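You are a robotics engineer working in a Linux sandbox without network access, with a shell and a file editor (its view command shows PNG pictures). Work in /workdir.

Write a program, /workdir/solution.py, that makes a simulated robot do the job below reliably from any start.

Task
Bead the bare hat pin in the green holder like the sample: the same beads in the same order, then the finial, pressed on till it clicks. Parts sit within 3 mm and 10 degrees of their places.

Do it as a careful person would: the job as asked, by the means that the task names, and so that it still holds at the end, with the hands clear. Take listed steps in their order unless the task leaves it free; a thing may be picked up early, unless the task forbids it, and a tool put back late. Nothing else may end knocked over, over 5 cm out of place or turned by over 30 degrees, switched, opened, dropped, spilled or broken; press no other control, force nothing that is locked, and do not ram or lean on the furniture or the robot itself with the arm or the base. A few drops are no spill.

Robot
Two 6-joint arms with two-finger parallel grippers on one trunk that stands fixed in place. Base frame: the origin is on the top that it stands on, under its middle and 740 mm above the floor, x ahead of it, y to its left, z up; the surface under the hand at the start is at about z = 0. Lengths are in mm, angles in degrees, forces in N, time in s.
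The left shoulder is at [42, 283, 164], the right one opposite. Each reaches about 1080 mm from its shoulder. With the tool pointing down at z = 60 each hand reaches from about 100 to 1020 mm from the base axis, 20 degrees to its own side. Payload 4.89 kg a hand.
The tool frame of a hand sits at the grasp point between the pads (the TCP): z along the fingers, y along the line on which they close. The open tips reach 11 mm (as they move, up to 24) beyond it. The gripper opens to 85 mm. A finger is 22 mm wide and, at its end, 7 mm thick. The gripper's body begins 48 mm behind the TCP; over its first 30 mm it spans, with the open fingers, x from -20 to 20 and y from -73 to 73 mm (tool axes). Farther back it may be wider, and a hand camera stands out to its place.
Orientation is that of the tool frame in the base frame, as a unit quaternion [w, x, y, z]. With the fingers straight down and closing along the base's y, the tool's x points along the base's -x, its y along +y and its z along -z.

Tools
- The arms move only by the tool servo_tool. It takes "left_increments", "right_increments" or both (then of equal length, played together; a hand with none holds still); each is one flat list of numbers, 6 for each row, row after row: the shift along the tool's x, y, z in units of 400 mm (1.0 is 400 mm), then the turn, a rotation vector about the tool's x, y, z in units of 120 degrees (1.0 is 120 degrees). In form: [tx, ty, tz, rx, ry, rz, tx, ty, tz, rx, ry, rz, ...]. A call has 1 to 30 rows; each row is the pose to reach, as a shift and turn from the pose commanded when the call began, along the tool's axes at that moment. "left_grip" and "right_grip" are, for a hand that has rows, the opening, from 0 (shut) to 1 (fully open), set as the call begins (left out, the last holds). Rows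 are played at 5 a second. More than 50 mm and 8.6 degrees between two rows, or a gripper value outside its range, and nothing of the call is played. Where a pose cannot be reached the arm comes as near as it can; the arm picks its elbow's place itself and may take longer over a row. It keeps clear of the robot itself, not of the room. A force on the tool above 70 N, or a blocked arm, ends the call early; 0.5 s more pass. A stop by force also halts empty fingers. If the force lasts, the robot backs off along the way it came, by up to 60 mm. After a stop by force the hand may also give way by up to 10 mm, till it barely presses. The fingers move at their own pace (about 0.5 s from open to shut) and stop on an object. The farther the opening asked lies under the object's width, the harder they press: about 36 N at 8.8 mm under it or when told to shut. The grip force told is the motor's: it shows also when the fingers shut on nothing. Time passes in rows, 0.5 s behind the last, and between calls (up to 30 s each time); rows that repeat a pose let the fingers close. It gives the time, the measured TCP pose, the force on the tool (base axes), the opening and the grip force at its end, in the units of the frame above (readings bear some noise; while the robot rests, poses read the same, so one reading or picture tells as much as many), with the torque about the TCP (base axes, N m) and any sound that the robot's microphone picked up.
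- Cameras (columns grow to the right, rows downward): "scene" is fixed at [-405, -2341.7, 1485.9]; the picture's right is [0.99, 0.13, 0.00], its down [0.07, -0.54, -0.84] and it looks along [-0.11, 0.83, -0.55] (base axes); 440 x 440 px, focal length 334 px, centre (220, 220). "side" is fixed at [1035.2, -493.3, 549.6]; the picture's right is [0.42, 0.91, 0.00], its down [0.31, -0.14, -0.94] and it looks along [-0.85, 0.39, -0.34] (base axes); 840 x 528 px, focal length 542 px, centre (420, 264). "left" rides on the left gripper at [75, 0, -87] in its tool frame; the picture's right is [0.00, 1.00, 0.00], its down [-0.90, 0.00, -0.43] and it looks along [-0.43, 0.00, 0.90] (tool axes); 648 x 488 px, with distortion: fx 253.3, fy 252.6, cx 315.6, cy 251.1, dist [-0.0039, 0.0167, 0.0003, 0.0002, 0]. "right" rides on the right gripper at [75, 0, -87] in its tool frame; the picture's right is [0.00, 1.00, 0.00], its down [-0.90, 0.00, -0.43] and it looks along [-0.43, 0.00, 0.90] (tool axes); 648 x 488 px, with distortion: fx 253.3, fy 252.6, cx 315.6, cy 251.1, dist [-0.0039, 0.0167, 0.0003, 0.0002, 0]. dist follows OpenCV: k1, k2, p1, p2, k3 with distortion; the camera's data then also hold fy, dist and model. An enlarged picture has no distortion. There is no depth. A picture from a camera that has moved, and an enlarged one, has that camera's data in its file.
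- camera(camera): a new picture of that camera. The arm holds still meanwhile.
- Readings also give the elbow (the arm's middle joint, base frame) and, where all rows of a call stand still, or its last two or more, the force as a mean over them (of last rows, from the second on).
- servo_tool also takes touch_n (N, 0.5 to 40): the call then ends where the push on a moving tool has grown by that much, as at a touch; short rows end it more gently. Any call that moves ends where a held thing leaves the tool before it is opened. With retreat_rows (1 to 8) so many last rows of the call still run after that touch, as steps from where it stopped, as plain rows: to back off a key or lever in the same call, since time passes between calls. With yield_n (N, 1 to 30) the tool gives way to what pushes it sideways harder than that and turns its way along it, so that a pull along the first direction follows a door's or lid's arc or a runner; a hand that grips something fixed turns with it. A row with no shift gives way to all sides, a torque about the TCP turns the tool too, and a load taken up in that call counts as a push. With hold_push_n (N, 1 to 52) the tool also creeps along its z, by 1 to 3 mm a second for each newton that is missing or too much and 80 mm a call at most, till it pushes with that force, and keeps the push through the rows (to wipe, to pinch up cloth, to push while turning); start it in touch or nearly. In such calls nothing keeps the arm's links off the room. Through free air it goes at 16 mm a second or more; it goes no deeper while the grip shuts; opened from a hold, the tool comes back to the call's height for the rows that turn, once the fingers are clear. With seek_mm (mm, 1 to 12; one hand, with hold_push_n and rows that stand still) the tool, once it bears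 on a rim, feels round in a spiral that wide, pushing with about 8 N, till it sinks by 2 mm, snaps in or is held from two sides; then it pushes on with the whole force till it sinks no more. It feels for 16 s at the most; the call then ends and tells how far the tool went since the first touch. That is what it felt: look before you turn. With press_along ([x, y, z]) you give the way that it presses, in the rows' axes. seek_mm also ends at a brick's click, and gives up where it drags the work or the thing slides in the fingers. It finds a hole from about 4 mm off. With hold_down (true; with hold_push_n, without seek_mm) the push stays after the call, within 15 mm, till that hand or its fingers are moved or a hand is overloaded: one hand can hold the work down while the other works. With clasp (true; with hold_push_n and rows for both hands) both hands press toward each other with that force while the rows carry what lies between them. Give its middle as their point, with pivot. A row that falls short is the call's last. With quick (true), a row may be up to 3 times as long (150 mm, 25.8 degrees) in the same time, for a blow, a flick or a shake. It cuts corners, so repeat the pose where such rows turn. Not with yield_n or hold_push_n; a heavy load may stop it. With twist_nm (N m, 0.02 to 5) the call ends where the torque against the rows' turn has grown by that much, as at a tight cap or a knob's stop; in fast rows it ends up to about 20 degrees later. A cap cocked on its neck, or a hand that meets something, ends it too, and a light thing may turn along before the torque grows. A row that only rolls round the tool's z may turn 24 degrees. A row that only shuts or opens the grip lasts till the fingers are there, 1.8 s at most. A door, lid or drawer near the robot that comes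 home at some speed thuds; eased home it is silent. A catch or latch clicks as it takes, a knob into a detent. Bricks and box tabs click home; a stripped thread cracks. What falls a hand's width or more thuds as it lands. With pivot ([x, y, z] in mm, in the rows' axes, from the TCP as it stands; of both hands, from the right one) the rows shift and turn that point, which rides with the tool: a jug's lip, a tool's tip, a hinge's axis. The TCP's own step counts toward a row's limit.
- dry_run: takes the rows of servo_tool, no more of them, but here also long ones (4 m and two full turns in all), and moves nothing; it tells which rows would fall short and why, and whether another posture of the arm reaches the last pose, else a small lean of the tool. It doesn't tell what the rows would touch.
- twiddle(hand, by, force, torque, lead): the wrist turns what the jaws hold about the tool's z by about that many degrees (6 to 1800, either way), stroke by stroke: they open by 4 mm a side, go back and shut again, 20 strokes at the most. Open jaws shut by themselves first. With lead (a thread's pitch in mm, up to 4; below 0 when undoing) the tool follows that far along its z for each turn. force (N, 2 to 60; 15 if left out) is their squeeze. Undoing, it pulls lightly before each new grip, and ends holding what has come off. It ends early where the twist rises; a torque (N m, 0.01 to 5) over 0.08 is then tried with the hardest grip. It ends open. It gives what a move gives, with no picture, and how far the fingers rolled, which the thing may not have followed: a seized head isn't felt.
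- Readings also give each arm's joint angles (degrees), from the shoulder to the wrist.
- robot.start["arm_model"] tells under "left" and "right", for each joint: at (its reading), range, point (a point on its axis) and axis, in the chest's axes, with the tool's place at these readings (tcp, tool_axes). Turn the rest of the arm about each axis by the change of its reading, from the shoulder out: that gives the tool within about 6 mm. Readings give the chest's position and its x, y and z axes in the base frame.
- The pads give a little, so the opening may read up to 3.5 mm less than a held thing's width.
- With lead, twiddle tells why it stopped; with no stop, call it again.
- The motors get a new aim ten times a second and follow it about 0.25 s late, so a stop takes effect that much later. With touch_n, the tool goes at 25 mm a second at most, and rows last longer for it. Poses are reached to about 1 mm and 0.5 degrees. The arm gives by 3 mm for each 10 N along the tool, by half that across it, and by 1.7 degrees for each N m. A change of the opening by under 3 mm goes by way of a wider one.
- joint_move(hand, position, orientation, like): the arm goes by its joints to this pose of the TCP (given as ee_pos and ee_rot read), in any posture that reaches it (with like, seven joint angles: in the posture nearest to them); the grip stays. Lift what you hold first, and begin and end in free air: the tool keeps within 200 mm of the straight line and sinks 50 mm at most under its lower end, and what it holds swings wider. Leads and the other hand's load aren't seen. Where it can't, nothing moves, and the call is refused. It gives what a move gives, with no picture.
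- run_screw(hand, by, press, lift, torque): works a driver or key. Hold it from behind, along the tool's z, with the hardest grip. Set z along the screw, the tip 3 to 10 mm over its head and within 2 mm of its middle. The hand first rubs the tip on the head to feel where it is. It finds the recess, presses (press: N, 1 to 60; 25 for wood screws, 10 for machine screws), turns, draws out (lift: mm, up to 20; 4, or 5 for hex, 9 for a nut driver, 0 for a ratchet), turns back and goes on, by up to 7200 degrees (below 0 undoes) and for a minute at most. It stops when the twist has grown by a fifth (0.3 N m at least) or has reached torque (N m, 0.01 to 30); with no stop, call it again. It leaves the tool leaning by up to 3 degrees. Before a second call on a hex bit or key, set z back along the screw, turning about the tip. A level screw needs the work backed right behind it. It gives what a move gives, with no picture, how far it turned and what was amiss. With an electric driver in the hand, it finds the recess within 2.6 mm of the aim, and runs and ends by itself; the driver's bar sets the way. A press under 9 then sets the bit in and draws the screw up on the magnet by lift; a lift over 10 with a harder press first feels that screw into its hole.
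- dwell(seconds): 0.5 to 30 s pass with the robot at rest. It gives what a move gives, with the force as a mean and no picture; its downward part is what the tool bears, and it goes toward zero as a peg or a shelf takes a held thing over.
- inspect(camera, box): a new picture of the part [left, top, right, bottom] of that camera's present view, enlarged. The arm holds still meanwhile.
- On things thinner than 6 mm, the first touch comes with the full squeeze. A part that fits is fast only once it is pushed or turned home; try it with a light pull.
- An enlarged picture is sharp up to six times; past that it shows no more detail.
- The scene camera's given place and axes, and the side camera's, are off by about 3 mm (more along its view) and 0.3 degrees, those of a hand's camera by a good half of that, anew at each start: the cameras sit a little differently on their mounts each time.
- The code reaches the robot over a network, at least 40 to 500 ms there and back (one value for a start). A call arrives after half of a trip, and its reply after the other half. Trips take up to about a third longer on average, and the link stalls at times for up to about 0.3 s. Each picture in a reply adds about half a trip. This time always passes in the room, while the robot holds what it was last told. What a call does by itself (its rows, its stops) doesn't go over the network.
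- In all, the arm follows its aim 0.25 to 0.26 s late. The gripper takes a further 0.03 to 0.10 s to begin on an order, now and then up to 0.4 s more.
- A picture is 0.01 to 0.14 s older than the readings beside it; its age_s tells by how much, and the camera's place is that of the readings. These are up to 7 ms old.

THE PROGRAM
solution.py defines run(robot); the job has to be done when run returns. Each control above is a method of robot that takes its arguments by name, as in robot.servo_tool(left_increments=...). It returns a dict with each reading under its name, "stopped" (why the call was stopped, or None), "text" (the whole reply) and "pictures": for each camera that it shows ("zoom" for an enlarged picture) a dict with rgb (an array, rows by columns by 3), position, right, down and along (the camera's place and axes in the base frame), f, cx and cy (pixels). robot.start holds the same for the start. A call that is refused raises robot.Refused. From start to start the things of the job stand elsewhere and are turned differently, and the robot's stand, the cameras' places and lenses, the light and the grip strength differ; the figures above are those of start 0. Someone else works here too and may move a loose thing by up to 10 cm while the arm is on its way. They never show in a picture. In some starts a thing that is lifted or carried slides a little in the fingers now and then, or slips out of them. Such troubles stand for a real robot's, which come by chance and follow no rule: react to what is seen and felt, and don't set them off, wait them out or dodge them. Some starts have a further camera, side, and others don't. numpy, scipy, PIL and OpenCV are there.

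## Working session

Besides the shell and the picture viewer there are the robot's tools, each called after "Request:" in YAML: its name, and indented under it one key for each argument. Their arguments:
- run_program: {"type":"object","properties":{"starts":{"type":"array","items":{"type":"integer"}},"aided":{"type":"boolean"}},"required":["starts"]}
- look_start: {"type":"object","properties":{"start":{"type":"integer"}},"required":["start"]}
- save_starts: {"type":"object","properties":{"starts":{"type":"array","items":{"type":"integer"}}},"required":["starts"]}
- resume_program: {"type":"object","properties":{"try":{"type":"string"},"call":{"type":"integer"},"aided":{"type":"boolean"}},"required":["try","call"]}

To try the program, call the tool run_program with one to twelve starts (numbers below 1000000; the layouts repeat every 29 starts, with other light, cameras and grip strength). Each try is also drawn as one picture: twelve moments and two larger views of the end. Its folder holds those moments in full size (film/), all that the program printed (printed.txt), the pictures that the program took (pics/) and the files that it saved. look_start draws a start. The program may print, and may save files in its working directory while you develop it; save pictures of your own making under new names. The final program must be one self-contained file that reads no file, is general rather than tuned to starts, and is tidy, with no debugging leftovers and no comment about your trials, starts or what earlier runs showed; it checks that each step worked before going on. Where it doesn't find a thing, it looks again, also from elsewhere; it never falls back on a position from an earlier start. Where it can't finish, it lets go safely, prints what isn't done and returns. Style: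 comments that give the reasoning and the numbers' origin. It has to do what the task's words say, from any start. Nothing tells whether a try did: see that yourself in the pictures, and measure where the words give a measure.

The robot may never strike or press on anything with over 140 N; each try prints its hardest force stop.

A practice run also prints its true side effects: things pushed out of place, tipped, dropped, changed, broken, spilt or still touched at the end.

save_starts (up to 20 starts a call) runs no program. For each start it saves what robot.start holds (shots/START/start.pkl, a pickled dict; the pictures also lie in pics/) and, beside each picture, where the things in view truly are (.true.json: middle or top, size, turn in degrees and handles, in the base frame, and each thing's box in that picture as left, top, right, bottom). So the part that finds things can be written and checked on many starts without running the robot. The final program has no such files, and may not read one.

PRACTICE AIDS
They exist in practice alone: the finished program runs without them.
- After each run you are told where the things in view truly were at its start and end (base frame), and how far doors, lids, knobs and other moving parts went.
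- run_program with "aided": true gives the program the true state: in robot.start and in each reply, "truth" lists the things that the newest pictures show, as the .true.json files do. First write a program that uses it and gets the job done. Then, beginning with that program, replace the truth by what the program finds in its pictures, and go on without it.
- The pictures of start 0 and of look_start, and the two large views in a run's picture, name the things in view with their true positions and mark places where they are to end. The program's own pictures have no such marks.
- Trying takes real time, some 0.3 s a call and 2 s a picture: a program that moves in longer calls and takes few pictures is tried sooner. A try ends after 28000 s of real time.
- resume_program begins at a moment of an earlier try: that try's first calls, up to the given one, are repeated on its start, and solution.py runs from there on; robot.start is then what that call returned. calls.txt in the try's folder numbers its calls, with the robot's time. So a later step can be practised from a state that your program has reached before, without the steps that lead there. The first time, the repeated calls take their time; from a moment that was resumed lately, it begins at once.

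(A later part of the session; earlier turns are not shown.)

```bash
            x = least_squares(lambda x: np.r_[misses(x).ravel() / 0.25, x / spread], np.zeros(9), loss='soft_l1').x
            note('calibrated', arm.side, x, np.linalg.norm(misses(x), axis=1))  #DBG
            if (np.linalg.norm(misses(x), axis=1) < 0.7).sum() >= 6:
                arm.mount, arm.tip = x[:6], room.tip + x[6:]
                room.tip = arm.tip
                return
        raise Trouble(f"the {arm.side} camera could not make out the pin's tip")

    def take_stock(self, views, kinds):
        """Note where parts of these kinds seem to lie. Where two kinds claim one place, the
        better score stands in the room, but the other is still worth a closer look."""
        room, claims = self.room, []
        for kind in kinds:
            found = spot(kind, views, room, [] if kind.bead else
                         [part for part in room.parts if part.kind.bead] + [part for score, part in claims if score > 0.45])
            self.leads[kind] = [part for score, part in found if score > 0.1][:5]
            claims += [(score, part) for score, part in found[:3 if kind.bead else 1] if score > (0.4 if kind.bead else 0.25)]
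            note('   spot', kind.name, [(round(float(s), 2), p.centre.round().tolist()) for s, p in found[:3]])  #DBG
        for _, part in sorted(claims, key=lambda claim: claim[0]):
            room.put(part)

    def read_sample(self):
        """The sample's beads from the bottom up, as two pictures from different sides agree."""
        foot, readings = self.room.foot, []
        for side, slant in ((-20, 58), (20, 58), (0, 45), (-45, 55), (45, 55), (0, 68)):
            view = self.view(np.r_[foot.centre[:2], 140], 65, heading(foot.yaw - 90 + side + np.array([0, -8, 8]), slant),
                             (190, 240, 290, 340), self.room.pin() + MAST)
            if view is None:
                continue
            beads, z = [], STOPPER
            while (kind := bead_on_pin(view, np.r_[foot.centre[:2], z])) is not None:
                beads.append(kind)
                z += kind.height
            note('sample', [kind.name for kind in beads])  #DBG
            # The beads fill the pin up to the finial; a shorter reading needs a third picture.
            if beads and readings.count(beads) >= (1 if z > FINIAL_SEAT - 10 else 2):
                return beads
            readings.append(beads)
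        raise Trouble("the sample's beads could not be read")

    # -- Finding a part -------------------------------------------------------------------------

    def measure(self, lead):
        """Close pictures of a place from several sides. The part there, or None if it is not of
        the lead's kind."""
        kind, guess, views = lead.kind, lead.centre, []
        directions = np.vstack([heading(np.arange(0.0, 360, 20), slant) for slant in (12, 32, 45, 58)])
        part, good = None, False
        while len(views) < 5:
            # From straight above, the finial mirrors the bench and has hardly an outline.
            fresh = directions[directions[:, 2] < (0.9 if kind is FINIAL or not views else 1)]
            apart = np.min([angle(fresh, view.position - guess) for view in views] + [np.full(len(fresh), 90)], 0)
            view = next(filter(None, (self.view(guess, 28, fresh[apart > least], (180, 230, 290, 360))
                                      for least in (55, 35, 18) if (apart > least).any())), None)
            if view is None:
                break
            views.append(view)
            part, edges, rim, colour = locate(kind, guess, views, 10.0)
            note('   measure', kind.name, len(views), part.centre, round(angle(part.R[:, 2], UP)), np.round([edges, rim, colour], 2))  #DBG
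            good = edges > 0.48 and colour > 0.4 and (rim > 0.5 or not kind.bead)
            if good and len(views) > 1 or edges < 0.38 or colour < 0.15:
                break
        if not good or len(views) < 2:
            return None
        axis = part.R[:, 2] * (np.sign(part.R[2, 2]) if kind.bead else 1)
        if angle(axis, UP) < 8:       # then it stands on its end, and the rest is noise
            part.R = turn(UP, math.degrees(math.atan2(part.R[1, 0], part.R[0, 0])))
        return part

    def check_lead(self, lead):
        """Look closely at a lead, with an arm that could take it, and note what is there."""
        upright = Part(lead.kind, lead.centre, lead.R if lead.measured else np.eye(3))
        if not lead.measured:
            upright.centre = np.r_[lead.centre[:2], self.room.ground(lead.centre) + lead.kind.height / 2]
        costs = [min([grasp.cost for grasp in itertools.islice(self.grasps(arm, upright, False, rough=True), 1)] + [9])
                 + (0 if arm is self.arm else 1.5) for arm in self.arms]
        self.use(self.arms[np.argmin(costs)])
        part = self.measure(lead)
        self.room.parts = [other for other in self.room.parts if other is not lead]
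        if part:
            self.room.put(part)
        return part

    def search(self, kind, near):
        """Take new pictures: about a place if one is given, else of the whole workplace, from
        another side and with the other arm each time."""
        if near is not None:
            spot_on_table = np.r_[np.clip(near[:2], WORKPLACE.low[:2], WORKPLACE.high[:2]), 0]
            views = [self.view(spot_on_table, 170, heading(azimuth + np.arange(-60.0, 61, 30), 25), (380, 440), [])
                     for azimuth in (180, 300, 60)]
        else:
            self.searches += 1
            self.use(self.arms[self.searches % 2])
            azimuths = 180 + 100 * ((self.searches + 1) // 2 - 1) + np.arange(-60.0, 61, 30)
            views = self.overview(25.0 * (self.searches // 2)) if self.searches < 3 else [
                self.view(np.array([x, y, 0.0]), 170, heading(azimuths, 30), (380, 440), [])
                for x, ys in ((70, (-300, -100, 100, 300)), (290, (330, 110, -110, -330)), (510, (-330, -110, 110, 330))) for y in ys]
        self.take_stock([view for view in views if view], [kind])

    def find(self, kind, near):
        """A part of this kind, measured. near is where one was last seen, if it has gone astray."""
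        for round_ in range(7):
            leads, self.leads[kind] = self.leads.get(kind, []), []
            for k, lead in enumerate(leads):
                part = self.check_lead(lead)
                if part:
                    self.leads[kind] = [other for other in leads[k + 1:] if np.linalg.norm(other.centre - part.centre) > 12]
                    return part
                near = lead.centre if near is None and k == 0 else near
                if round_ == 0 and k >= (0 if kind.bead else 2):
                    break
            self.search(kind, near if round_ == 0 else None)
        raise Trouble(f'no {kind.name} was found')

    # -- Handling a part ------------------------------------------------------------------------

    def grasps(self, arm, part, to_thread, rough=False):
        solids = [solid for solid in self.solids(arm) if not isinstance(solid, Part)
                  or not rough and np.linalg.norm(solid.centre - part.centre) > 11]
        for grasp in plan_grasps(arm, part, solids, to_thread):
            if any(side == arm.side and np.linalg.norm(p - grasp.p) < 15 and np.linalg.norm(turn_between(R, grasp.R)) < 20
                   for side, p, R in self.failed):
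                continue
            middle, axis = upended(part.centre, part.R, part.kind, (grasp.p, grasp.R))
            if not to_thread or plan_threading(arm, self.room, part.kind, middle, axis, solids, np.arange(-180.0, 180, 45)):
                yield grasp

    def holding(self):
        """The pads give by up to 3.5 mm; empty, the fingers would be 9 mm narrower than the part."""
        return self.held is not None and self.arm.width > self.held[3].width - 5

    def pick(self, part, to_thread):
        """Take a measured part. False if the working arm has no way to."""
        arm, kind = self.arm, part.kind
        for grasp in itertools.islice(self.grasps(arm, part, to_thread), 6):
            back = grasp.p - APPROACH * grasp.R[:, 2]
            self.failed.append((arm.side, grasp.p, grasp.R))      # till it has worked
            arm.grip(grasp.opening)
            if self.travel(back, grasp.R) and arm.reaches([(grasp.p, grasp.R)]):
                break
        else:
            return False
        note('grasp', arm.side, kind.name, round(grasp.cost, 2), 'z', grasp.R[:, 2], 'y', grasp.R[:, 1], 'at', grasp.R.T @ (part.centre - grasp.p), grasp.opening)  #DBG
        # One more look, from this very posture: the part may have been moved meanwhile.
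        patch = aimed(arm.look(part.centre, 20), part.centre, kind.radius + 6, 6.0)
        shift = np.r_[refine(lambda x: [(kind.shape, part.centre + [*x, 0], part.R, patch)], (2, 2), (2, 1.4, 1, 0.6, 0.4)), 0]
        seen = Part(kind, part.centre + shift, part.R, measured=True)
        note('   confirm', shift, np.round(seen.edge_shares(patch, 0.35)[:2], 2), seen.colour_share(patch))  #DBG
        if seen.edge_shares(patch, 0.35)[0] < 0.42 or seen.colour_share(patch) < 0.25:
            self.failed.pop()
            raise Trouble(f'the {kind.name} is no longer where it was')
        p = grasp.p + shift
        if not arm.feel(p, 4.0):
            if np.linalg.norm(arm.p - p) > 2.0:
                arm.move(back, step=10)
                raise Trouble(f'the hand met something on its way to the {kind.name}')
            arm.move(arm.aim[0] + 0.8 * UP)
        arm.grip(grasp.width - 9)
        self.held = (kind, arm.R.T @ (seen.centre - arm.p) * [1, 0, 1], arm.R.T @ part.R, grasp)
        note('   gripped', arm.width, arm.p - p, arm.force)  #DBG
        if abs(arm.width - grasp.width + 1) > 3:
            self.held = None
            arm.grip(grasp.opening)
            arm.move(back, step=10)
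            raise Trouble(f'the fingers did not close on the {kind.name} as they should')
        self.room.parts = [other for other in self.room.parts if other is not part]
        self.failed.pop()
        if arm.feel(arm.aim[0] + LIFT * UP, 10.0):
            arm.move(back + LIFT * UP, step=15)
        if not self.holding():
            raise Trouble(f'the {kind.name} slipped out of the fingers')
        return True

    def put_down(self):
        """Set the held part down as it lay, on the nearest spot with room all round."""
        arm, (kind, middle, attitude, grasp) = self.arm, self.held
        spots = GRID[::10, ::10].reshape(-1, 3)
        spots = spots[(spots[:, 0] > 150) & (spots[:, 0] < 560) & (np.abs(spots[:, 1]) < 300)]
        spots = spots[clearance(spots[:, None] + 10 * UP, 0, self.solids(), 50) > 45]
        height = 0.3 - (kind.corners @ (grasp.R @ attitude)[2]).min()
        for place, yaw in itertools.product(spots[np.argsort(np.linalg.norm(spots - arm.p, axis=1))[:40]], (0.0, -45.0, 45.0, -90.0, 90.0)):
            R = turn(UP, yaw) @ grasp.R
            p = place + height * UP - R @ middle
            way = [p + up * UP for up in (2, 15, APPROACH)]
            if arm.pose_gaps(way, R, grasp.opening, self.solids()).min() > 1 and self.travel(way[-1], R):
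                arm.feel(p - 1.0 * UP, 3.0)
                arm.grip(grasp.opening)
                self.held = None
                part = Part(kind, place + height * UP, R @ attitude)
                self.room.put(part)
                self.leads[kind].insert(0, part)
                arm.move(way[-1], step=10)
                return
        raise Trouble(f'there is no free place for the {kind.name}')

    def fetch(self, part):
        """Take a part so that it can be threaded. True if that is done; where the part lies too
        close to something, move it or its neighbour to a free place first, and return False."""
        neighbours = [other for other in self.room.parts if 0 < np.linalg.norm(other.centre - part.centre) < 40]
        neighbours = [other if other.measured else self.check_lead(other) for other in neighbours]
        movable = [other for other in neighbours if other and other.kind in self.order + [FINIAL]]
        for thing, to_thread in [(part, True), (part, False)] + [(other, False) for other in movable]:
            for arm in (self.arm, self.other(self.arm)):
                if next(self.grasps(arm, thing, to_thread), None) is None:
                    continue
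                if arm is not self.arm:     # the two arms' readings differ by a millimetre or two
                    self.use(arm)
                    thing = self.measure(thing)
                    if thing is None:
                        raise Trouble(f'the {arm.side} camera does not make out the part')
                    self.room.put(thing)
                if self.pick(thing, to_thread):
                    if thing.kind is not part.kind or np.linalg.norm(thing.centre - part.centre) > 11:
                        self.leads[part.kind].insert(0, part)
                    if not to_thread:
                        self.put_down()
                    return to_thread
        raise Trouble(f'neither hand can get at the {part.kind.name}')

    def line_up(self):
        """Bring the held part near the pin, and see in one picture where both it and the tip are.
        Returns the tool's pose with the hole right on the tip, and how low the part may go."""
        arm, room = self.arm, self.room
        for _ in range(4):
            kind, middle, attitude, grasp = self.held
            axis = upended(middle, attitude, kind, (np.zeros(3), np.eye(3)))[1]
            for R, lowest in plan_threading(arm, room, kind, middle, axis, self.solids())[:6]:
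                p = standoff(arm, room, kind, middle, R, self.solids())
                if p is not None and self.travel(p, R):
                    break
            else:
                raise Trouble(f'the {kind.name} cannot be brought over the pin as it is held')
            view = arm.look((room.tip + p + R @ middle) / 2, 26)
            part, edges = in_fingers(Part(kind, arm.p + arm.R @ middle, arm.R @ attitude), arm.R[:, 1], view)
            seen, share = find_tip(view, room.tip, 3.0)
            tip = view.at_height(view.project(seen), room.tip[2]) if share > 0.45 else room.tip
            self.held = (kind, arm.R.T @ (part.centre - arm.p), arm.R.T @ part.R, grasp)
            tilt = min(angle(part.R[:, 2], UP), angle(part.R[:, 2], -UP) if kind.bead else 180)
            note('   in hand', self.held[1] - middle, 'ray', round(float(unit(part.centre - view.position) @ arm.R @ (self.held[1] - middle)), 2), 'tilt', round(tilt, 1), 'edges', round(edges, 2), 'tip', tip - room.tip, round(share, 2), 'lowest', lowest)  #DBG
            if not self.holding():
                raise Trouble(f'the {kind.name} slipped out of the fingers')
            if edges < 0.35:
                self.held = (kind, middle, attitude, grasp)
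            elif tilt < 3.5:        # over a 20 mm bead, that uses up the hole's play
                return tip - R @ self.held[1] + kind.height / 2 * UP, R, lowest
        raise Trouble(f'the {kind.name} is not clearly seen in the fingers')

    def thread(self):
        """Put the held part on the pin and let go; the finial is pressed on first."""
        arm, room, kind = self.arm, self.room, self.held[0]
        # The tip finds a hole from 1.6 mm off (the finial's from 1.2). After two misses, feel
        # about: first toward and away from the camera, which it judges least well.
        for aside in ((0, 0), (0, 0), (1.2, 0), (-1.2, 0), (0, 1.2), (0, -1.2), (2.4, 0), (-2.4, 0)):
            p, R, lowest = self.line_up()
            across = unit(R[:, 1] * [1, 1, 0])
            p = p + aside[0] * np.cross(across, UP) + aside[1] * across
            arm.clicked = False
            entered = not arm.move(p + 4 * UP, step=12) and (arm.feel(p - 6 * UP, 4.0, 1.5) or arm.p[2] < p[2] - 3.5)
            note('   entry', entered, arm.p - p, arm.force, arm.clicked)  #DBG
            if not self.holding():
                raise Trouble(f'the {kind.name} slipped out of the fingers')
            if entered:
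                break
            arm.move(p + 8 * UP, step=8)
        else:
            raise Trouble(f'the {kind.name} did not go onto the pin')
        bottom = p - (TIP + kind.height / 2 - lowest) * UP
        if kind.bead:
            arm.feel(bottom, 6.0)
        else:
            # The arm gives 3 mm for each 10 N, so aim that much past the seat.
            for force in (10.0, 20.0, 35.0):
                arm.feel(bottom - (2 + 0.3 * force) * UP, force, 1.0)
                note('   press', force, arm.p - bottom, arm.clicked)  #DBG
                if arm.clicked:
                    break
        note('   lowered', arm.p - bottom, arm.force)  #DBG
        arm.grip(kind.width + 10)
        self.held = None
        self.rise(p[2] + (20 if kind.bead else 45))

    def rise(self, z):
        if self.arm.move(np.r_[self.arm.aim[0][:2], z], step=12):
            raise Trouble('the hand could not rise from the pin')

    def is_on(self, kind):
        """Whether a look (or two) shows such a bead on top of those on the pin."""
        room = self.room
        base = room.on_pin(room.stack_top())
        azimuths = np.arange(0.0, 360, 20)
        for slant in (40, 55):
            view = self.view(base + kind.height / 2 * UP, 30, heading(azimuths, slant), (200, 250, 300), room.sample() + MAST)
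            if view and bead_on_pin(view, base) is kind:
                return True
        return False

    def add(self, kind):
        """One part onto the pin, with new tries after a mishap."""
        near, trouble = None, None
        for _ in range(7):
            try:
                if not self.holding():
                    part = self.find(kind, near)
                    near = part.centre
                    if not self.fetch(part):
                        continue
                self.thread()
                near = self.room.tip
                if self.is_on(kind) if kind.bead else self.arm.clicked:
                    self.room.stack.append(kind)
                    return
                raise Trouble(f'the {kind.name} is not seen on the pin' if kind.bead else 'the finial did not click')
            except Trouble as error:
                trouble = error
                note('TROUBLE', error)  #DBG
                if self.held:
                    near = self.arm.p
                    if self.holding():
                        self.put_down()
                    else:
                        self.held, self.leads[kind] = None, []
                elif not self.leads[kind] and near is None:
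                    raise
        raise Trouble(f'{trouble}, at the last of seven tries')

    def do(self):
        self.survey()
        self.order = self.read_sample()
        for kind in self.order + [FINIAL]:
            self.add(kind)

    def finish(self):
        """Leave nothing in the hand, and stand back."""
        if self.holding():
            self.put_down()
        self.park()


def run(robot):
    job = Job(robot)
    for step in (job.do, job.finish):
        try:
            step()
        except (Trouble, robot.Refused) as trouble:
            done = ', '.join(kind.name for kind in job.room.stack) or 'nothing'
            print(f'Not done: {trouble}. On the pin: {done}.')
    note('END', [kind.name for kind in job.room.stack])  #DBG
E
sed -i 's/^import itertools$/import collections\nimport itertools/' dev/p0_head.py
cat > dev/p00_dbg.py <<'E'
import pickle, time, numpy as np  #DBG
np.set_printoptions(precision=2, suppress=True, linewidth=200)  #DBG
KEPT, LOG = [], open('log.txt', 'w')  #DBG
def note(*a): print(f'[{len(KEPT)} {time.process_time():.0f}s]', *a, file=LOG, flush=True)  #DBG
def keep(arm, v):  #DBG
    KEPT.append(dict(side=arm.side, cam=(v.position, v.axes, v.f, *v.middle), mount=arm.mount, p=arm.p, R=arm.R, w=arm.width))  #DBG
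    pickle.dump(KEPT, open('kept.pkl', 'wb'))  #DBG
E
cat > build.sh <<'E'
#!/bin/sh
# dev build (with notes): solution.py ; "final" strips the #DBG lines
cd /workdir
(cat dev/p[0-9]_*.py; echo 'def note(*a):'; echo '    if VERBOSE: print(*a)'; echo 'def keep(*a): pass'; echo 'VERBOSE=False') > dev/lib.py
if [ "$1" = final ]; then cat dev/p[0-9]_*.py | grep -v '#DBG' > solution.py
else cat dev/p00_dbg.py dev/p[0-9]_*.py > solution.py; fi
E
./build.sh; cd dev && python3 -c "import lib" && wc -l ../solution.py
```

```text
1618 ../solution.py
```

```bash
cd /workdir && ls && cat build.sh && wc -l dev/p*.py && cat dev/p00_dbg.py dev/p0_head.py dev/p1_arm.py
```

```text
build.sh
dev
mont.py
pics
runs
shots
solution.py
start0
tools_truth.py
#!/bin/sh
# dev build (with notes): solution.py ; "final" strips the #DBG lines
cd /workdir
(cat dev/p[0-9]_*.py; echo 'def note(*a):'; echo '    if VERBOSE: print(*a)'; echo 'def keep(*a): pass'; echo 'VERBOSE=False') > dev/lib.py
if [ "$1" = final ]; then cat dev/p[0-9]_*.py | grep -v '#DBG' > solution.py
else cat dev/p00_dbg.py dev/p[0-9]_*.py > solution.py; fi
    7 dev/p00_dbg.py
   61 dev/p0_head.py
  405 dev/p1_arm.py
  186 dev/p2_vision.py
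  193 dev/p3_parts.py
  166 dev/p4_room.py
  123 dev/p5_grasp.py
  477 dev/p6_job.py
 1618 total
import pickle, time, numpy as np  #DBG
np.set_printoptions(precision=2, suppress=True, linewidth=200)  #DBG
KEPT, LOG = [], open('log.txt', 'w')  #DBG
def note(*a): print(f'[{len(KEPT)} {time.process_time():.0f}s]', *a, file=LOG, flush=True)  #DBG
def keep(arm, v):  #DBG
    KEPT.append(dict(side=arm.side, cam=(v.position, v.axes, v.f, *v.middle), mount=arm.mount, p=arm.p, R=arm.R, w=arm.width))  #DBG
    pickle.dump(KEPT, open('kept.pkl', 'wb'))  #DBG
"""Bead the bare hat pin like the sample, then press the finial on.

Lengths are in mm, angles in degrees, forces in N; places are in the base frame.
"""
import collections
import itertools
import math

import cv2
import numpy as np
from scipy import ndimage
from scipy.optimize import least_squares
from scipy.spatial import ConvexHull
from scipy.spatial.transform import Rotation

UP = np.array([0.0, 0.0, 1.0])
TOOL_DOWN = np.diag([-1.0, 1.0, -1.0])


class Trouble(Exception):
    """A step did not work out; the message says which."""


def unit(v):
    v = np.asarray(v, float)
    return v / np.maximum(np.linalg.norm(v, axis=-1, keepdims=True), 1e-12)


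def turn(axis, degrees):
    """Rotation matrix (or a stack of them, for an array of angles)."""
    return Rotation.from_rotvec(np.radians(degrees)[..., None] * unit(axis)).as_matrix()


def angle(a, b):
    return np.degrees(np.arccos(np.clip(np.sum(unit(a) * unit(b), -1), -1, 1)))


def turn_between(Ra, Rb):
    return np.degrees(Rotation.from_matrix(Ra.T @ Rb).as_rotvec())


def heading(azimuth, tilt=90.0):
    """Unit vector that leans from the vertical by tilt toward the azimuth."""
    a, t = np.broadcast_arrays(np.radians(azimuth), np.radians(tilt))
    return np.stack([np.sin(t) * np.cos(a), np.sin(t) * np.sin(a), np.cos(t)], -1)


def upright_to(axis):
    """The least rotation that takes the vertical to this axis."""
    side = np.cross(UP, axis)
    return turn(side if np.linalg.norm(side) > 1e-6 else [1, 0, 0], angle(UP, axis))


def tool_axes(yaw, lean=0.0):
    """Fingers down, then leaned toward the yaw; a positive lean puts the camera underneath."""
    return turn(UP, yaw) @ turn([0, -1, 0], lean) @ TOOL_DOWN


def moved_pose(centre, R, x):
    """A pose shifted by x[:3] (mm) and turned by x[3:6] (degrees), along the base's axes."""
    return centre + x[:3], Rotation.from_rotvec(np.radians(x[3:6])).as_matrix() @ R

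# ---------------------------------------------------------------------------------------------
# The robot's shape and the room it moves in
# ---------------------------------------------------------------------------------------------

def fingertip(opening):
    """How far the tips reach past the TCP: they swing on 57 mm links, 11 mm open, 24 mm shut."""
    return 24.3 - 57.15 + math.sqrt(57.15 ** 2 - (opening / 2 - 5) ** 2)


def hand_balls(opening):
    """Balls (x, y, z, radius) in the tool frame that cover the hand, as measured in pictures
    of it. The fingers are true to size; the rest has about 5 mm of margin."""
    tip, y = fingertip(opening), opening / 2
    half = [(x, y + dy, tip - 0.2, 0.2) for x in (-10.8, 0, 10.8) for dy in (0.2, 6.8)]
    half += [(x, y + 3.5, tip - d, 3.5) for x in (-7.5, -2.5, 2.5, 7.5) for d in (3.5, 9, 16, 24)]
    half += [(x, y + 8.5, tip - d, 6) for x in (-4.5, 4.5) for d in (13, 22, 32)]
    half += [(x, y + dy, tip - 46, 13) for x in (-5, 5) for dy in (10, 21)]
    half += [(x, (y + 22 + 58) / 2, (tip - 46 - 72) / 2, 15) for x in (-6, 6)]
    half += [(0, 58, -74, 20), (0, 55, -92, 20), (0, 30, -72, 25), (0, 10, -72, 25), (0, 22, -95, 27)]
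    half += [(-41, 10, z, 18) for z in (-95, -115)]                      # box opposite the camera
    half += [(85, 7, -101, 23), (58, 0, -113, 15)]                       # camera and its bracket
    half = np.array(half, float)
    wrist = [(0, 0, z, 48) for z in (-135, -165, -195, -230, -260, -285)]
    return np.vstack([half, half * [1, -1, 1, 1], wrist])


class Box:
    """An upright box, turned by yaw."""

    def __init__(self, centre, yaw, size):
        self.centre, self.yaw, self.R = np.asarray(centre, float), yaw, turn(UP, yaw)
        self.half = np.asarray(size, float) / 2
        reach = np.abs(self.R) @ self.half
        self.low, self.high = self.centre - reach, self.centre + reach

    def distance(self, points):
        d = np.abs((points - self.centre) @ self.R) - self.half
        return np.linalg.norm(np.maximum(d, 0), axis=-1) + np.minimum(d.max(-1), 0)


class Rod:
    """All points within a radius of a line piece (a ball, if its ends are the same)."""

    def __init__(self, a, b, radius):
        self.a, self.along, self.radius = np.asarray(a, float), np.subtract(b, a), radius
        self.low, self.high = np.minimum(a, b) - radius, np.maximum(a, b) + radius

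    def distance(self, points):
        d = points - self.a
        t = np.clip(d @ self.along / max(self.along @ self.along, 1e-9), 0, 1)
        return np.linalg.norm(d - t[..., None] * self.along, axis=-1) - self.radius


class Drum:
    """An upright cylinder that stands on the table."""

    def __init__(self, xy, radius, height):
        self.xy, self.radius, self.height = np.asarray(xy[:2], float), radius, height
        self.low, self.high = np.r_[self.xy - radius, 0], np.r_[self.xy + radius, height]

    def distance(self, points):
        d = np.stack([np.linalg.norm(points[..., :2] - self.xy, axis=-1) - self.radius,
                      points[..., 2] - self.height], -1)
        return np.linalg.norm(np.maximum(d, 0), axis=-1) + np.minimum(d.max(-1), 0)


# The robot's own mast between the arms: foot, block, bracket and pole, measured in pictures.
MAST = [Drum((0, 0), 53, 42), Box((3, 0, 65), 0, (100, 72, 50)), Box((-18, 0, 100), 0, (198, 58, 22)),
        Rod((-11, 0, 110), (-130, 0, 800), 24), Rod((-130, 0, 800), (-100, 0, 1100), 60)]


def clearance(centres, radii, solids, cap=40.0):
    """Least gap (up to cap) between each set of balls [set, ball, xyz] and the solids."""
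    radii = np.broadcast_to(radii, centres.shape[:2]).ravel()
    points = centres.reshape(-1, 3)
    gap = np.full(len(points), cap)
    x, y, z = np.ascontiguousarray(points.T)
    pad = radii + cap
    for solid in solids:
        near = np.flatnonzero(z < solid.high[2] + pad)
        for k, v in ((1, y), (0, x)):
            near = near[(v[near] > solid.low[k] - pad[near]) & (v[near] < solid.high[k] + pad[near])]
        gap[near] = np.minimum(gap[near], solid.distance(points[near]) - radii[near])
    return gap.reshape(centres.shape[:2]).min(1)


def in_sight(eyes, point, solids, margin=10.0):
    """Whether each eye sees all that lies within the margin of a point."""
    ways = np.reshape(eyes, (-1, 3)) - point
    steps = np.minimum(np.arange(14, 400, 8.0), np.linalg.norm(ways, axis=1, keepdims=True))
    return clearance(point + steps[..., None] * unit(ways)[:, None], 0, solids, margin + 1) > margin


class Chain:
    """Closed-form kinematics of one arm, elbow up. The left arm is the right one mirrored."""

    def __init__(self, start, side):
        model = start['arm_model'][side]
        point, axis, tcp = (np.array(model[k]) for k in ('point', 'axis', 'tcp'))
        self.flip = np.array([1.0, -1.0 if side == 'left' else 1.0, 1.0])
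        self.base = (point[0] + start['chest position']) * self.flip
        self.upper = np.linalg.norm(np.cross(point[3] - point[1], axis[1]))
        self.fore = np.linalg.norm(np.cross(point[4] - point[3], axis[1]))
        self.offset = abs((point[5] - point[0]) @ axis[1])
        self.wrist = abs((point[6] - point[5]) @ axis[5])
        self.hand = abs((tcp - point[5]) @ axis[6])
        # The third joint of the model is a dummy. Stay 6 degrees inside the ranges, and 20 from
        # the wrist's singular postures at 0 and 180.
        self.limits = np.delete(np.array(model['range']), 2, 0) + [6, -6]
        self.limits[4] = (20, 160)

    def _frames(self, q):
        t, a, b, c, d, e = np.radians(q).T[..., None]
        out = np.hstack([np.cos(t), np.sin(t), 0 * t])
        across = np.cross(UP, out)
        elbow = self.base + self.upper * (np.sin(a) * out + np.cos(a) * UP)
        wrist = elbow + self.fore * (np.sin(a + b) * out + np.cos(a + b) * UP)
        n = np.cos(c - a - b) * out + np.sin(c - a - b) * UP
        z = np.cos(d) * across + np.sin(d) * np.cross(across, n)
        x = -np.cos(e) * n - np.sin(e) * np.cross(z, n)
        p = wrist + self.offset * across + self.wrist * n + self.hand * z
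        return p, np.stack([x, np.cross(z, x), z], -1), across, elbow, wrist, n

    def forward(self, q):
        p, R = self._frames(np.atleast_2d(q))[:2]
        return p * self.flip, R * np.outer(self.flip, self.flip)

    def inverse(self, p, R):
        """Joint angles for each pose, NaN where it is out of reach."""
        R = np.reshape(R, (-1, 3, 3)) * np.outer(self.flip, self.flip)
        x, z = R[..., 0], R[..., 2]
        w = np.reshape(p, (-1, 3)) * self.flip - self.hand * z - self.base
        with np.errstate(invalid='ignore', divide='ignore'):
            t = np.arctan2(w[:, 1], w[:, 0]) - np.arcsin(self.offset / np.hypot(w[:, 0], w[:, 1]))
            out = np.stack([np.cos(t), np.sin(t), 0 * t], -1)
            across = np.cross(UP, out)
            n = unit(np.cross(z, across))
            w = w - self.wrist * n
            r, h = (w * out).sum(1), w[:, 2]
            b = np.arccos((r * r + h * h - self.upper ** 2 - self.fore ** 2) / (2 * self.upper * self.fore))
            a = np.arctan2(r, h) - np.arctan2(self.fore * np.sin(b), self.upper + self.fore * np.cos(b))
            c = a + b + np.arctan2(n[:, 2], (n * out).sum(1))
            d = np.arccos(np.clip((z * across).sum(1), -1, 1))
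            e = np.arctan2(-(np.cross(z, n) * x).sum(1), -(n * x).sum(1))
            q = np.degrees(np.stack([t, a, b, c, d, e], -1))
            q[~((q >= self.limits[:, 0]) & (q <= self.limits[:, 1])).all(1)] = np.nan
        return q

    def links(self, q):
        """(from, to, radius) of the shoulder, upper arm, elbow, forearm and two wrist housings."""
        _, _, across, elbow, wrist, n = self._frames(np.atleast_2d(q))
        base, side = self.base + 0 * elbow, self.offset * across
        pieces = [(base, base + 1.15 * side, 68), (base + side, elbow + side, 56),
                  (elbow, elbow + 1.15 * side, 66), (elbow, wrist, 48),
                  (wrist - 0.15 * side, wrist + side, 48),
                  (wrist + side - 20 * n, wrist + side + self.wrist * n, 48)]
        return [(a * self.flip, b * self.flip, radius) for a, b, radius in pieces]


# ---------------------------------------------------------------------------------------------
# Pictures
# ---------------------------------------------------------------------------------------------

# The hand camera in the tool frame, from the robot's data: its place, and right, down, along.
CAMERA_AT = np.array([75.0, 0.0, -87.0])
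CAMERA_AXES = turn([0, -1, 0], 25.47) @ turn(UP, 90.0)


class View:
    """A picture and the pinhole camera that took it. Pixel centres are at whole numbers."""

    def __init__(self, position, axes, f, cx, cy, rgb=None):
        self.position, self.axes, self.f, self.rgb = position, axes, f, rgb
        self.middle, self.blobs = np.array([cx, cy], float), None

    def project(self, points):
        d = (points - self.position) @ self.axes
        return self.middle + self.f * d[..., :2] / np.maximum(d[..., 2:], 1e-3)

    def scale(self, point):
        """Pixels per mm at that point."""
        return self.f / ((point - self.position) @ self.axes[:, 2])

    def ray(self, pixels):
        d = (np.asarray(pixels, float) - self.middle) / self.f
        return unit(np.concatenate([d, np.ones_like(d[..., :1])], -1) @ self.axes.T)

    def at_height(self, pixels, z):
        d = self.ray(pixels)
        return self.position + d * (z - self.position[2]) / d[..., 2:]

    def inside(self, pixels, border=0):
        h, w = self.rgb.shape[:2]
        return ((pixels >= border) & (pixels <= (w - 1 - border, h - 1 - border))).all(-1)

    def remounted(self, x):
        """With the camera shifted by x[:3] (mm) and turned by x[3:] (degrees) in its own axes."""
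        axes = self.axes @ Rotation.from_rotvec(np.radians(x[3:6])).as_matrix() if len(x) > 3 else self.axes
        return View(self.position + self.axes @ x[:3], axes, self.f, *self.middle, self.rgb)


# ---------------------------------------------------------------------------------------------
# One arm: its readings, its moves and its camera
# ---------------------------------------------------------------------------------------------

class Arm:
    ROW_MM, ROW_DEGREES, ROWS = 40.0, 8.0, 28    # under a call's 50 mm, 8.6 degrees and 30 rows

    def __init__(self, robot, side):
        self.robot, self.side = robot, side
        self.chain = Chain(robot.start, side)
        self.foot = Drum(self.chain.base * self.chain.flip, 80, 110)
        self.lens = robot.start['pictures'][side]
        self.mount = np.zeros(6)      # how the camera sits, against the robot's data: see View.remounted
        self.tip = None               # where this arm's readings put the pin's tip
        self.clicked = False
        self.read(robot.start)
        self.aim = (self.p, self.R)   # the commanded pose, from which a call's rows count

    def read(self, reply):
        side = self.side
        w, x, y, z = reply[side + '_ee_rot']
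        self.p, self.R = np.array(reply[side + '_ee_pos']), Rotation.from_quat([x, y, z, w]).as_matrix()
        self.q = np.delete(reply[side + '_joint angles'], 2)
        self.width, self.force = reply[side + '_grip_width'], np.array(reply[side + '_force'])
        self.clicked |= any(word in str(reply.get('heard')) for word in ('snap', 'click'))
        return reply

    def solids(self, q):
        """This arm in a posture, for the other one to keep clear of."""
        (p,), (R,) = self.chain.forward(q)
        return ([Rod(a[0], b[0], radius) for a, b, radius in self.chain.links(q)]
                + [self.foot, Rod(p - 280 * R[:, 2], p - 50 * R[:, 2], 60), Rod(p - 80 * R[:, 2], p - 75 * R[:, 2], 110)])

    def gaps(self, q, opening, solids, load=None, pose=None):
        """Least gap to the table, the solids and the arm's own trunk at each posture; below 0
        where they meet or the posture is NaN. load is a held ball (x, y, z, radius)."""
        q = np.atleast_2d(q)
        gap = np.full(len(q), -99.0)
        good = ~np.isnan(q).any(1)
        if not good.any():
            return gap
        p, R = self.chain.forward(q[good]) if pose is None else (pose[0][good], pose[1][good])
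        balls = hand_balls(opening) if load is None else np.vstack([hand_balls(opening), load])
        hand = p[:, None] + balls[:, :3] @ R.transpose(0, 2, 1)
        links = self.chain.links(q[good])
        steps = [np.linspace(0, 1, n)[:, None] for n in (3, 9, 3, 10, 4, 4)]
        limbs = [a[:, None] + t * (b - a)[:, None] for (a, b, _), t in zip(links, steps)]
        centres = np.concatenate([hand] + limbs[1:], 1)
        radii = np.concatenate([balls[:, 3]] + [[r] * len(t) for (_, _, r), t in zip(links[1:], steps[1:])])
        least = np.minimum(clearance(centres, radii, solids), (centres[..., 2] - radii).min(1))
        # The hand and the wrist against the arm's own foot, shoulder and upper arm.
        far = np.concatenate([hand[:, ::3], hand[:, -6:]] + limbs[4:], 1)
        far_radii = np.r_[balls[::3, 3], balls[-6:, 3], radii[-8:]]
        least = np.minimum(least, clearance(far, far_radii, [self.foot]))
        for a, b, radius in links[:2]:
            d, along = far - a[:, None], (b - a)[:, None]
            t = np.clip((d * along).sum(-1) / (along * along).sum(-1), 0, 1)
            least = np.minimum(least, (np.linalg.norm(d - t[..., None] * along, axis=-1) - far_radii).min(1) - radius)
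        gap[good] = least
        return gap

    def pose_gaps(self, p, R, opening, solids, load=None):
        p, R = np.reshape(p, (-1, 3)), np.reshape(R, (-1, 3, 3))
        R = np.broadcast_to(R, (len(p), 3, 3))
        return self.gaps(self.chain.inverse(p, R), opening, solids, load, (p, R))

    def rows(self, poses):
        p0, R0 = self.aim
        rows = [np.r_[R0.T @ (p - p0) / 400, turn_between(R0, R) / 120] for p, R in poses]
        return {self.side + '_increments': np.concatenate(rows).tolist()}

    def play(self, poses, **options):
        """Follow these poses. Returns why the robot ended a call early, or None."""
        for first in range(0, len(poses), self.ROWS):
            part = poses[first:first + self.ROWS]
            stopped = self.read(self.robot.servo_tool(**self.rows(part), **options))['stopped']
            p, R = part[-1]
            short = np.linalg.norm(self.p - p) > 2.5 or np.linalg.norm(turn_between(R, self.R)) > 1.5
            if stopped or (short and np.linalg.norm(self.force) < 3):
                self.aim = (self.p, self.R)
                return stopped or 'it fell short'
            # The joints come to rest in steps worth 0.4 mm at the tool, anew at each move, so
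            # chasing one reading does harm. A tenth of each is enough to keep the aim true.
            self.aim = (p, R) if short else moved_pose(p, R, 0.1 * np.r_[self.p - p, R @ turn_between(R, self.R)])
        return None

    def line(self, p, R=None, step=ROW_MM):
        p0, R0 = self.aim
        spin = np.zeros(3) if R is None else turn_between(R0, R)
        n = max(1, math.ceil(np.linalg.norm(p - p0) / step), math.ceil(np.linalg.norm(spin) / self.ROW_DEGREES))
        return [(p0 + (p - p0) * k / n, R0 @ Rotation.from_rotvec(np.radians(spin) * k / n).as_matrix())
                for k in range(1, n + 1)]

    def move(self, p, R=None, step=ROW_MM, **options):
        """Straight to a pose; the rows that repeat it let the arm come to rest."""
        poses = self.line(p, R, step)
        return self.play(poses + poses[-1:] * 2, **options)

    def feel(self, p, force, step=4.0):
        """Straight toward a place till the push grows by this force. True if it got there."""
        p0, R0 = self.aim
        stopped = self.move(p, step=step, touch_n=force)
        if stopped and 'line' in stopped:       # the robot's aim stays on the line after a touch
            self.aim = (p0 + unit(p - p0) * (unit(p - p0) @ (self.p - p0)), R0)
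        return not stopped

    def grip(self, opening):
        self.play([self.aim] * 4, **{self.side + '_grip': min(opening / 85.0, 1.0)})

    def reaches(self, poses):
        """Whether the robot, which keeps its own distance from itself, would follow these poses."""
        return 'short' not in self.robot.dry_run(**self.rows(poses))['text']

    def sweep(self, postures, fine=1.0):
        """Postures along straight joint moves through the given ones, a row apart at most."""
        out = []
        for a, b in zip(postures, postures[1:]):
            p, R = self.chain.forward(np.linspace(a, b, 13))
            step = np.linalg.norm(np.diff(p, axis=0), axis=1).max() * 12
            spin = Rotation.from_matrix(R[:-1].transpose(0, 2, 1) @ R[1:]).magnitude().max() * 12
            n = math.ceil(max(step / self.ROW_MM, np.degrees(spin) / self.ROW_DEGREES, 0.5) * fine)
            out.append(np.linspace(a, b, n + 1)[1:])
        return np.vstack(out)

    def route(self, goal, solids, load=None):
        """Postures from here to the goal posture that keep clear, or None: straight if that is
        free, else lifted at both ends, else by way of a third posture high up."""
        ends = np.array([self.q, goal])
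        p, R = self.chain.forward(ends)
        opening = self.width
        at_ends = self.gaps(ends, opening, solids, load)

        def free(postures):
            if np.isnan(postures).any():
                return False
            q = self.sweep(postures, 3.0)
            # 18 mm of room on the way, as the arm cuts corners; less only close to the ends.
            off = np.linalg.norm(self.chain.forward(q)[0][:, None] - p, axis=-1)
            need = np.minimum((np.minimum(at_ends, 18) - 1.5 + 0.2 * off).min(1), 18)
            return (self.gaps(q, opening, solids, load) >= need).all()

        def raised(k, z, back):
            start = p[k] - back * R[k][:, 2]
            rise = [start + UP * h for h in np.linspace(0, max(z - start[2], 0), 4)]
            return self.chain.inverse(rise, np.tile(R[k], (4, 1, 1)))

        if free(ends):
            return ends
        for back, z in itertools.product((0, 50), (130, 240, 310, 400)):
            way = np.vstack([ends[:1], raised(0, z, back), raised(1, z, back)[::-1], ends[1:]])
            if free(way):
                return way
        outs = []
        for k in (0, 1):
            lifts = (raised(k, z, back) for z in (400, 310, 240, 130) for back in (0, 50))
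            outs.append(next((np.vstack([ends[k], way]) for way in lifts if free(np.vstack([ends[k], way]))),
                             ends[k:k + 1]))
        middle = (outs[0][-1] + outs[1][-1]) / 2
        for swing, shoulder, elbow in itertools.product((0, -25, -50, 25), (0, 20, -20), (80, 55)):
            via = [middle[0] + swing, shoulder, elbow, shoulder + elbow, 90, middle[5]]
            way = np.vstack([outs[0], via, outs[1][::-1]])
            if free(way):
                return way
        return None

    def travel(self, p, R, solids, load=None):
        """Go to a pose by a free way. False if there is none."""
        goal = self.chain.inverse(p, R)[0]
        way = None if np.isnan(goal).any() else self.route(goal, solids, load)
        if way is None:
            return False
        poses = []
        for a, b in zip(way, way[1:]):
            if np.abs(a - b).max() > 0.01:
                poses += list(zip(*self.chain.forward(self.sweep([a, b]))))
        stopped = self.play([self.aim] + poses + [(p, R)] * 3)
        if stopped:
            raise Trouble(f'the {self.side} arm did not reach its pose ({stopped})')
        return True

    def camera_at(self, p, R):
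        return View(p + R @ CAMERA_AT, R @ CAMERA_AXES, *(self.lens[k] for k in ('f', 'cx', 'cy'))).remounted(self.mount)

    def enlarge(self, box):
        """An enlarged picture (it has no distortion), with the camera's mount error taken out."""
        picture = self.robot.inspect(camera=self.side, box=[int(round(v)) for v in box])['pictures']['zoom']
        axes = Rotation.from_matrix(np.stack([picture[k] for k in ('right', 'down', 'along')], 1)).as_matrix()
        # The picture's own data tell the tool's pose at that moment, and to more places.
        self.R = axes @ CAMERA_AXES.T
        self.p = picture['position'] - self.R @ CAMERA_AT
        view = View(np.array(picture['position']), axes, picture['f'], picture['cx'] - 0.5, picture['cy'] - 0.5,
                    np.asarray(picture['rgb'], np.uint8))
        keep(self, view)  #DBG
        return view.remounted(self.mount)

    def look(self, point, radius):
        """An enlarged picture of what lies within the radius of a point."""
        camera = self.camera_at(self.p, self.R)
        size = np.array(self.lens['rgb'].shape[1::-1], float)
        half = size / 2 * np.clip(2 * radius * camera.scale(point) / size[1], 1 / 6, 0.98)   # sharp up to 6 times
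        middle = np.clip(camera.project(point), half, size - half)
        return self.enlarge(np.r_[middle - half, middle + half])
```

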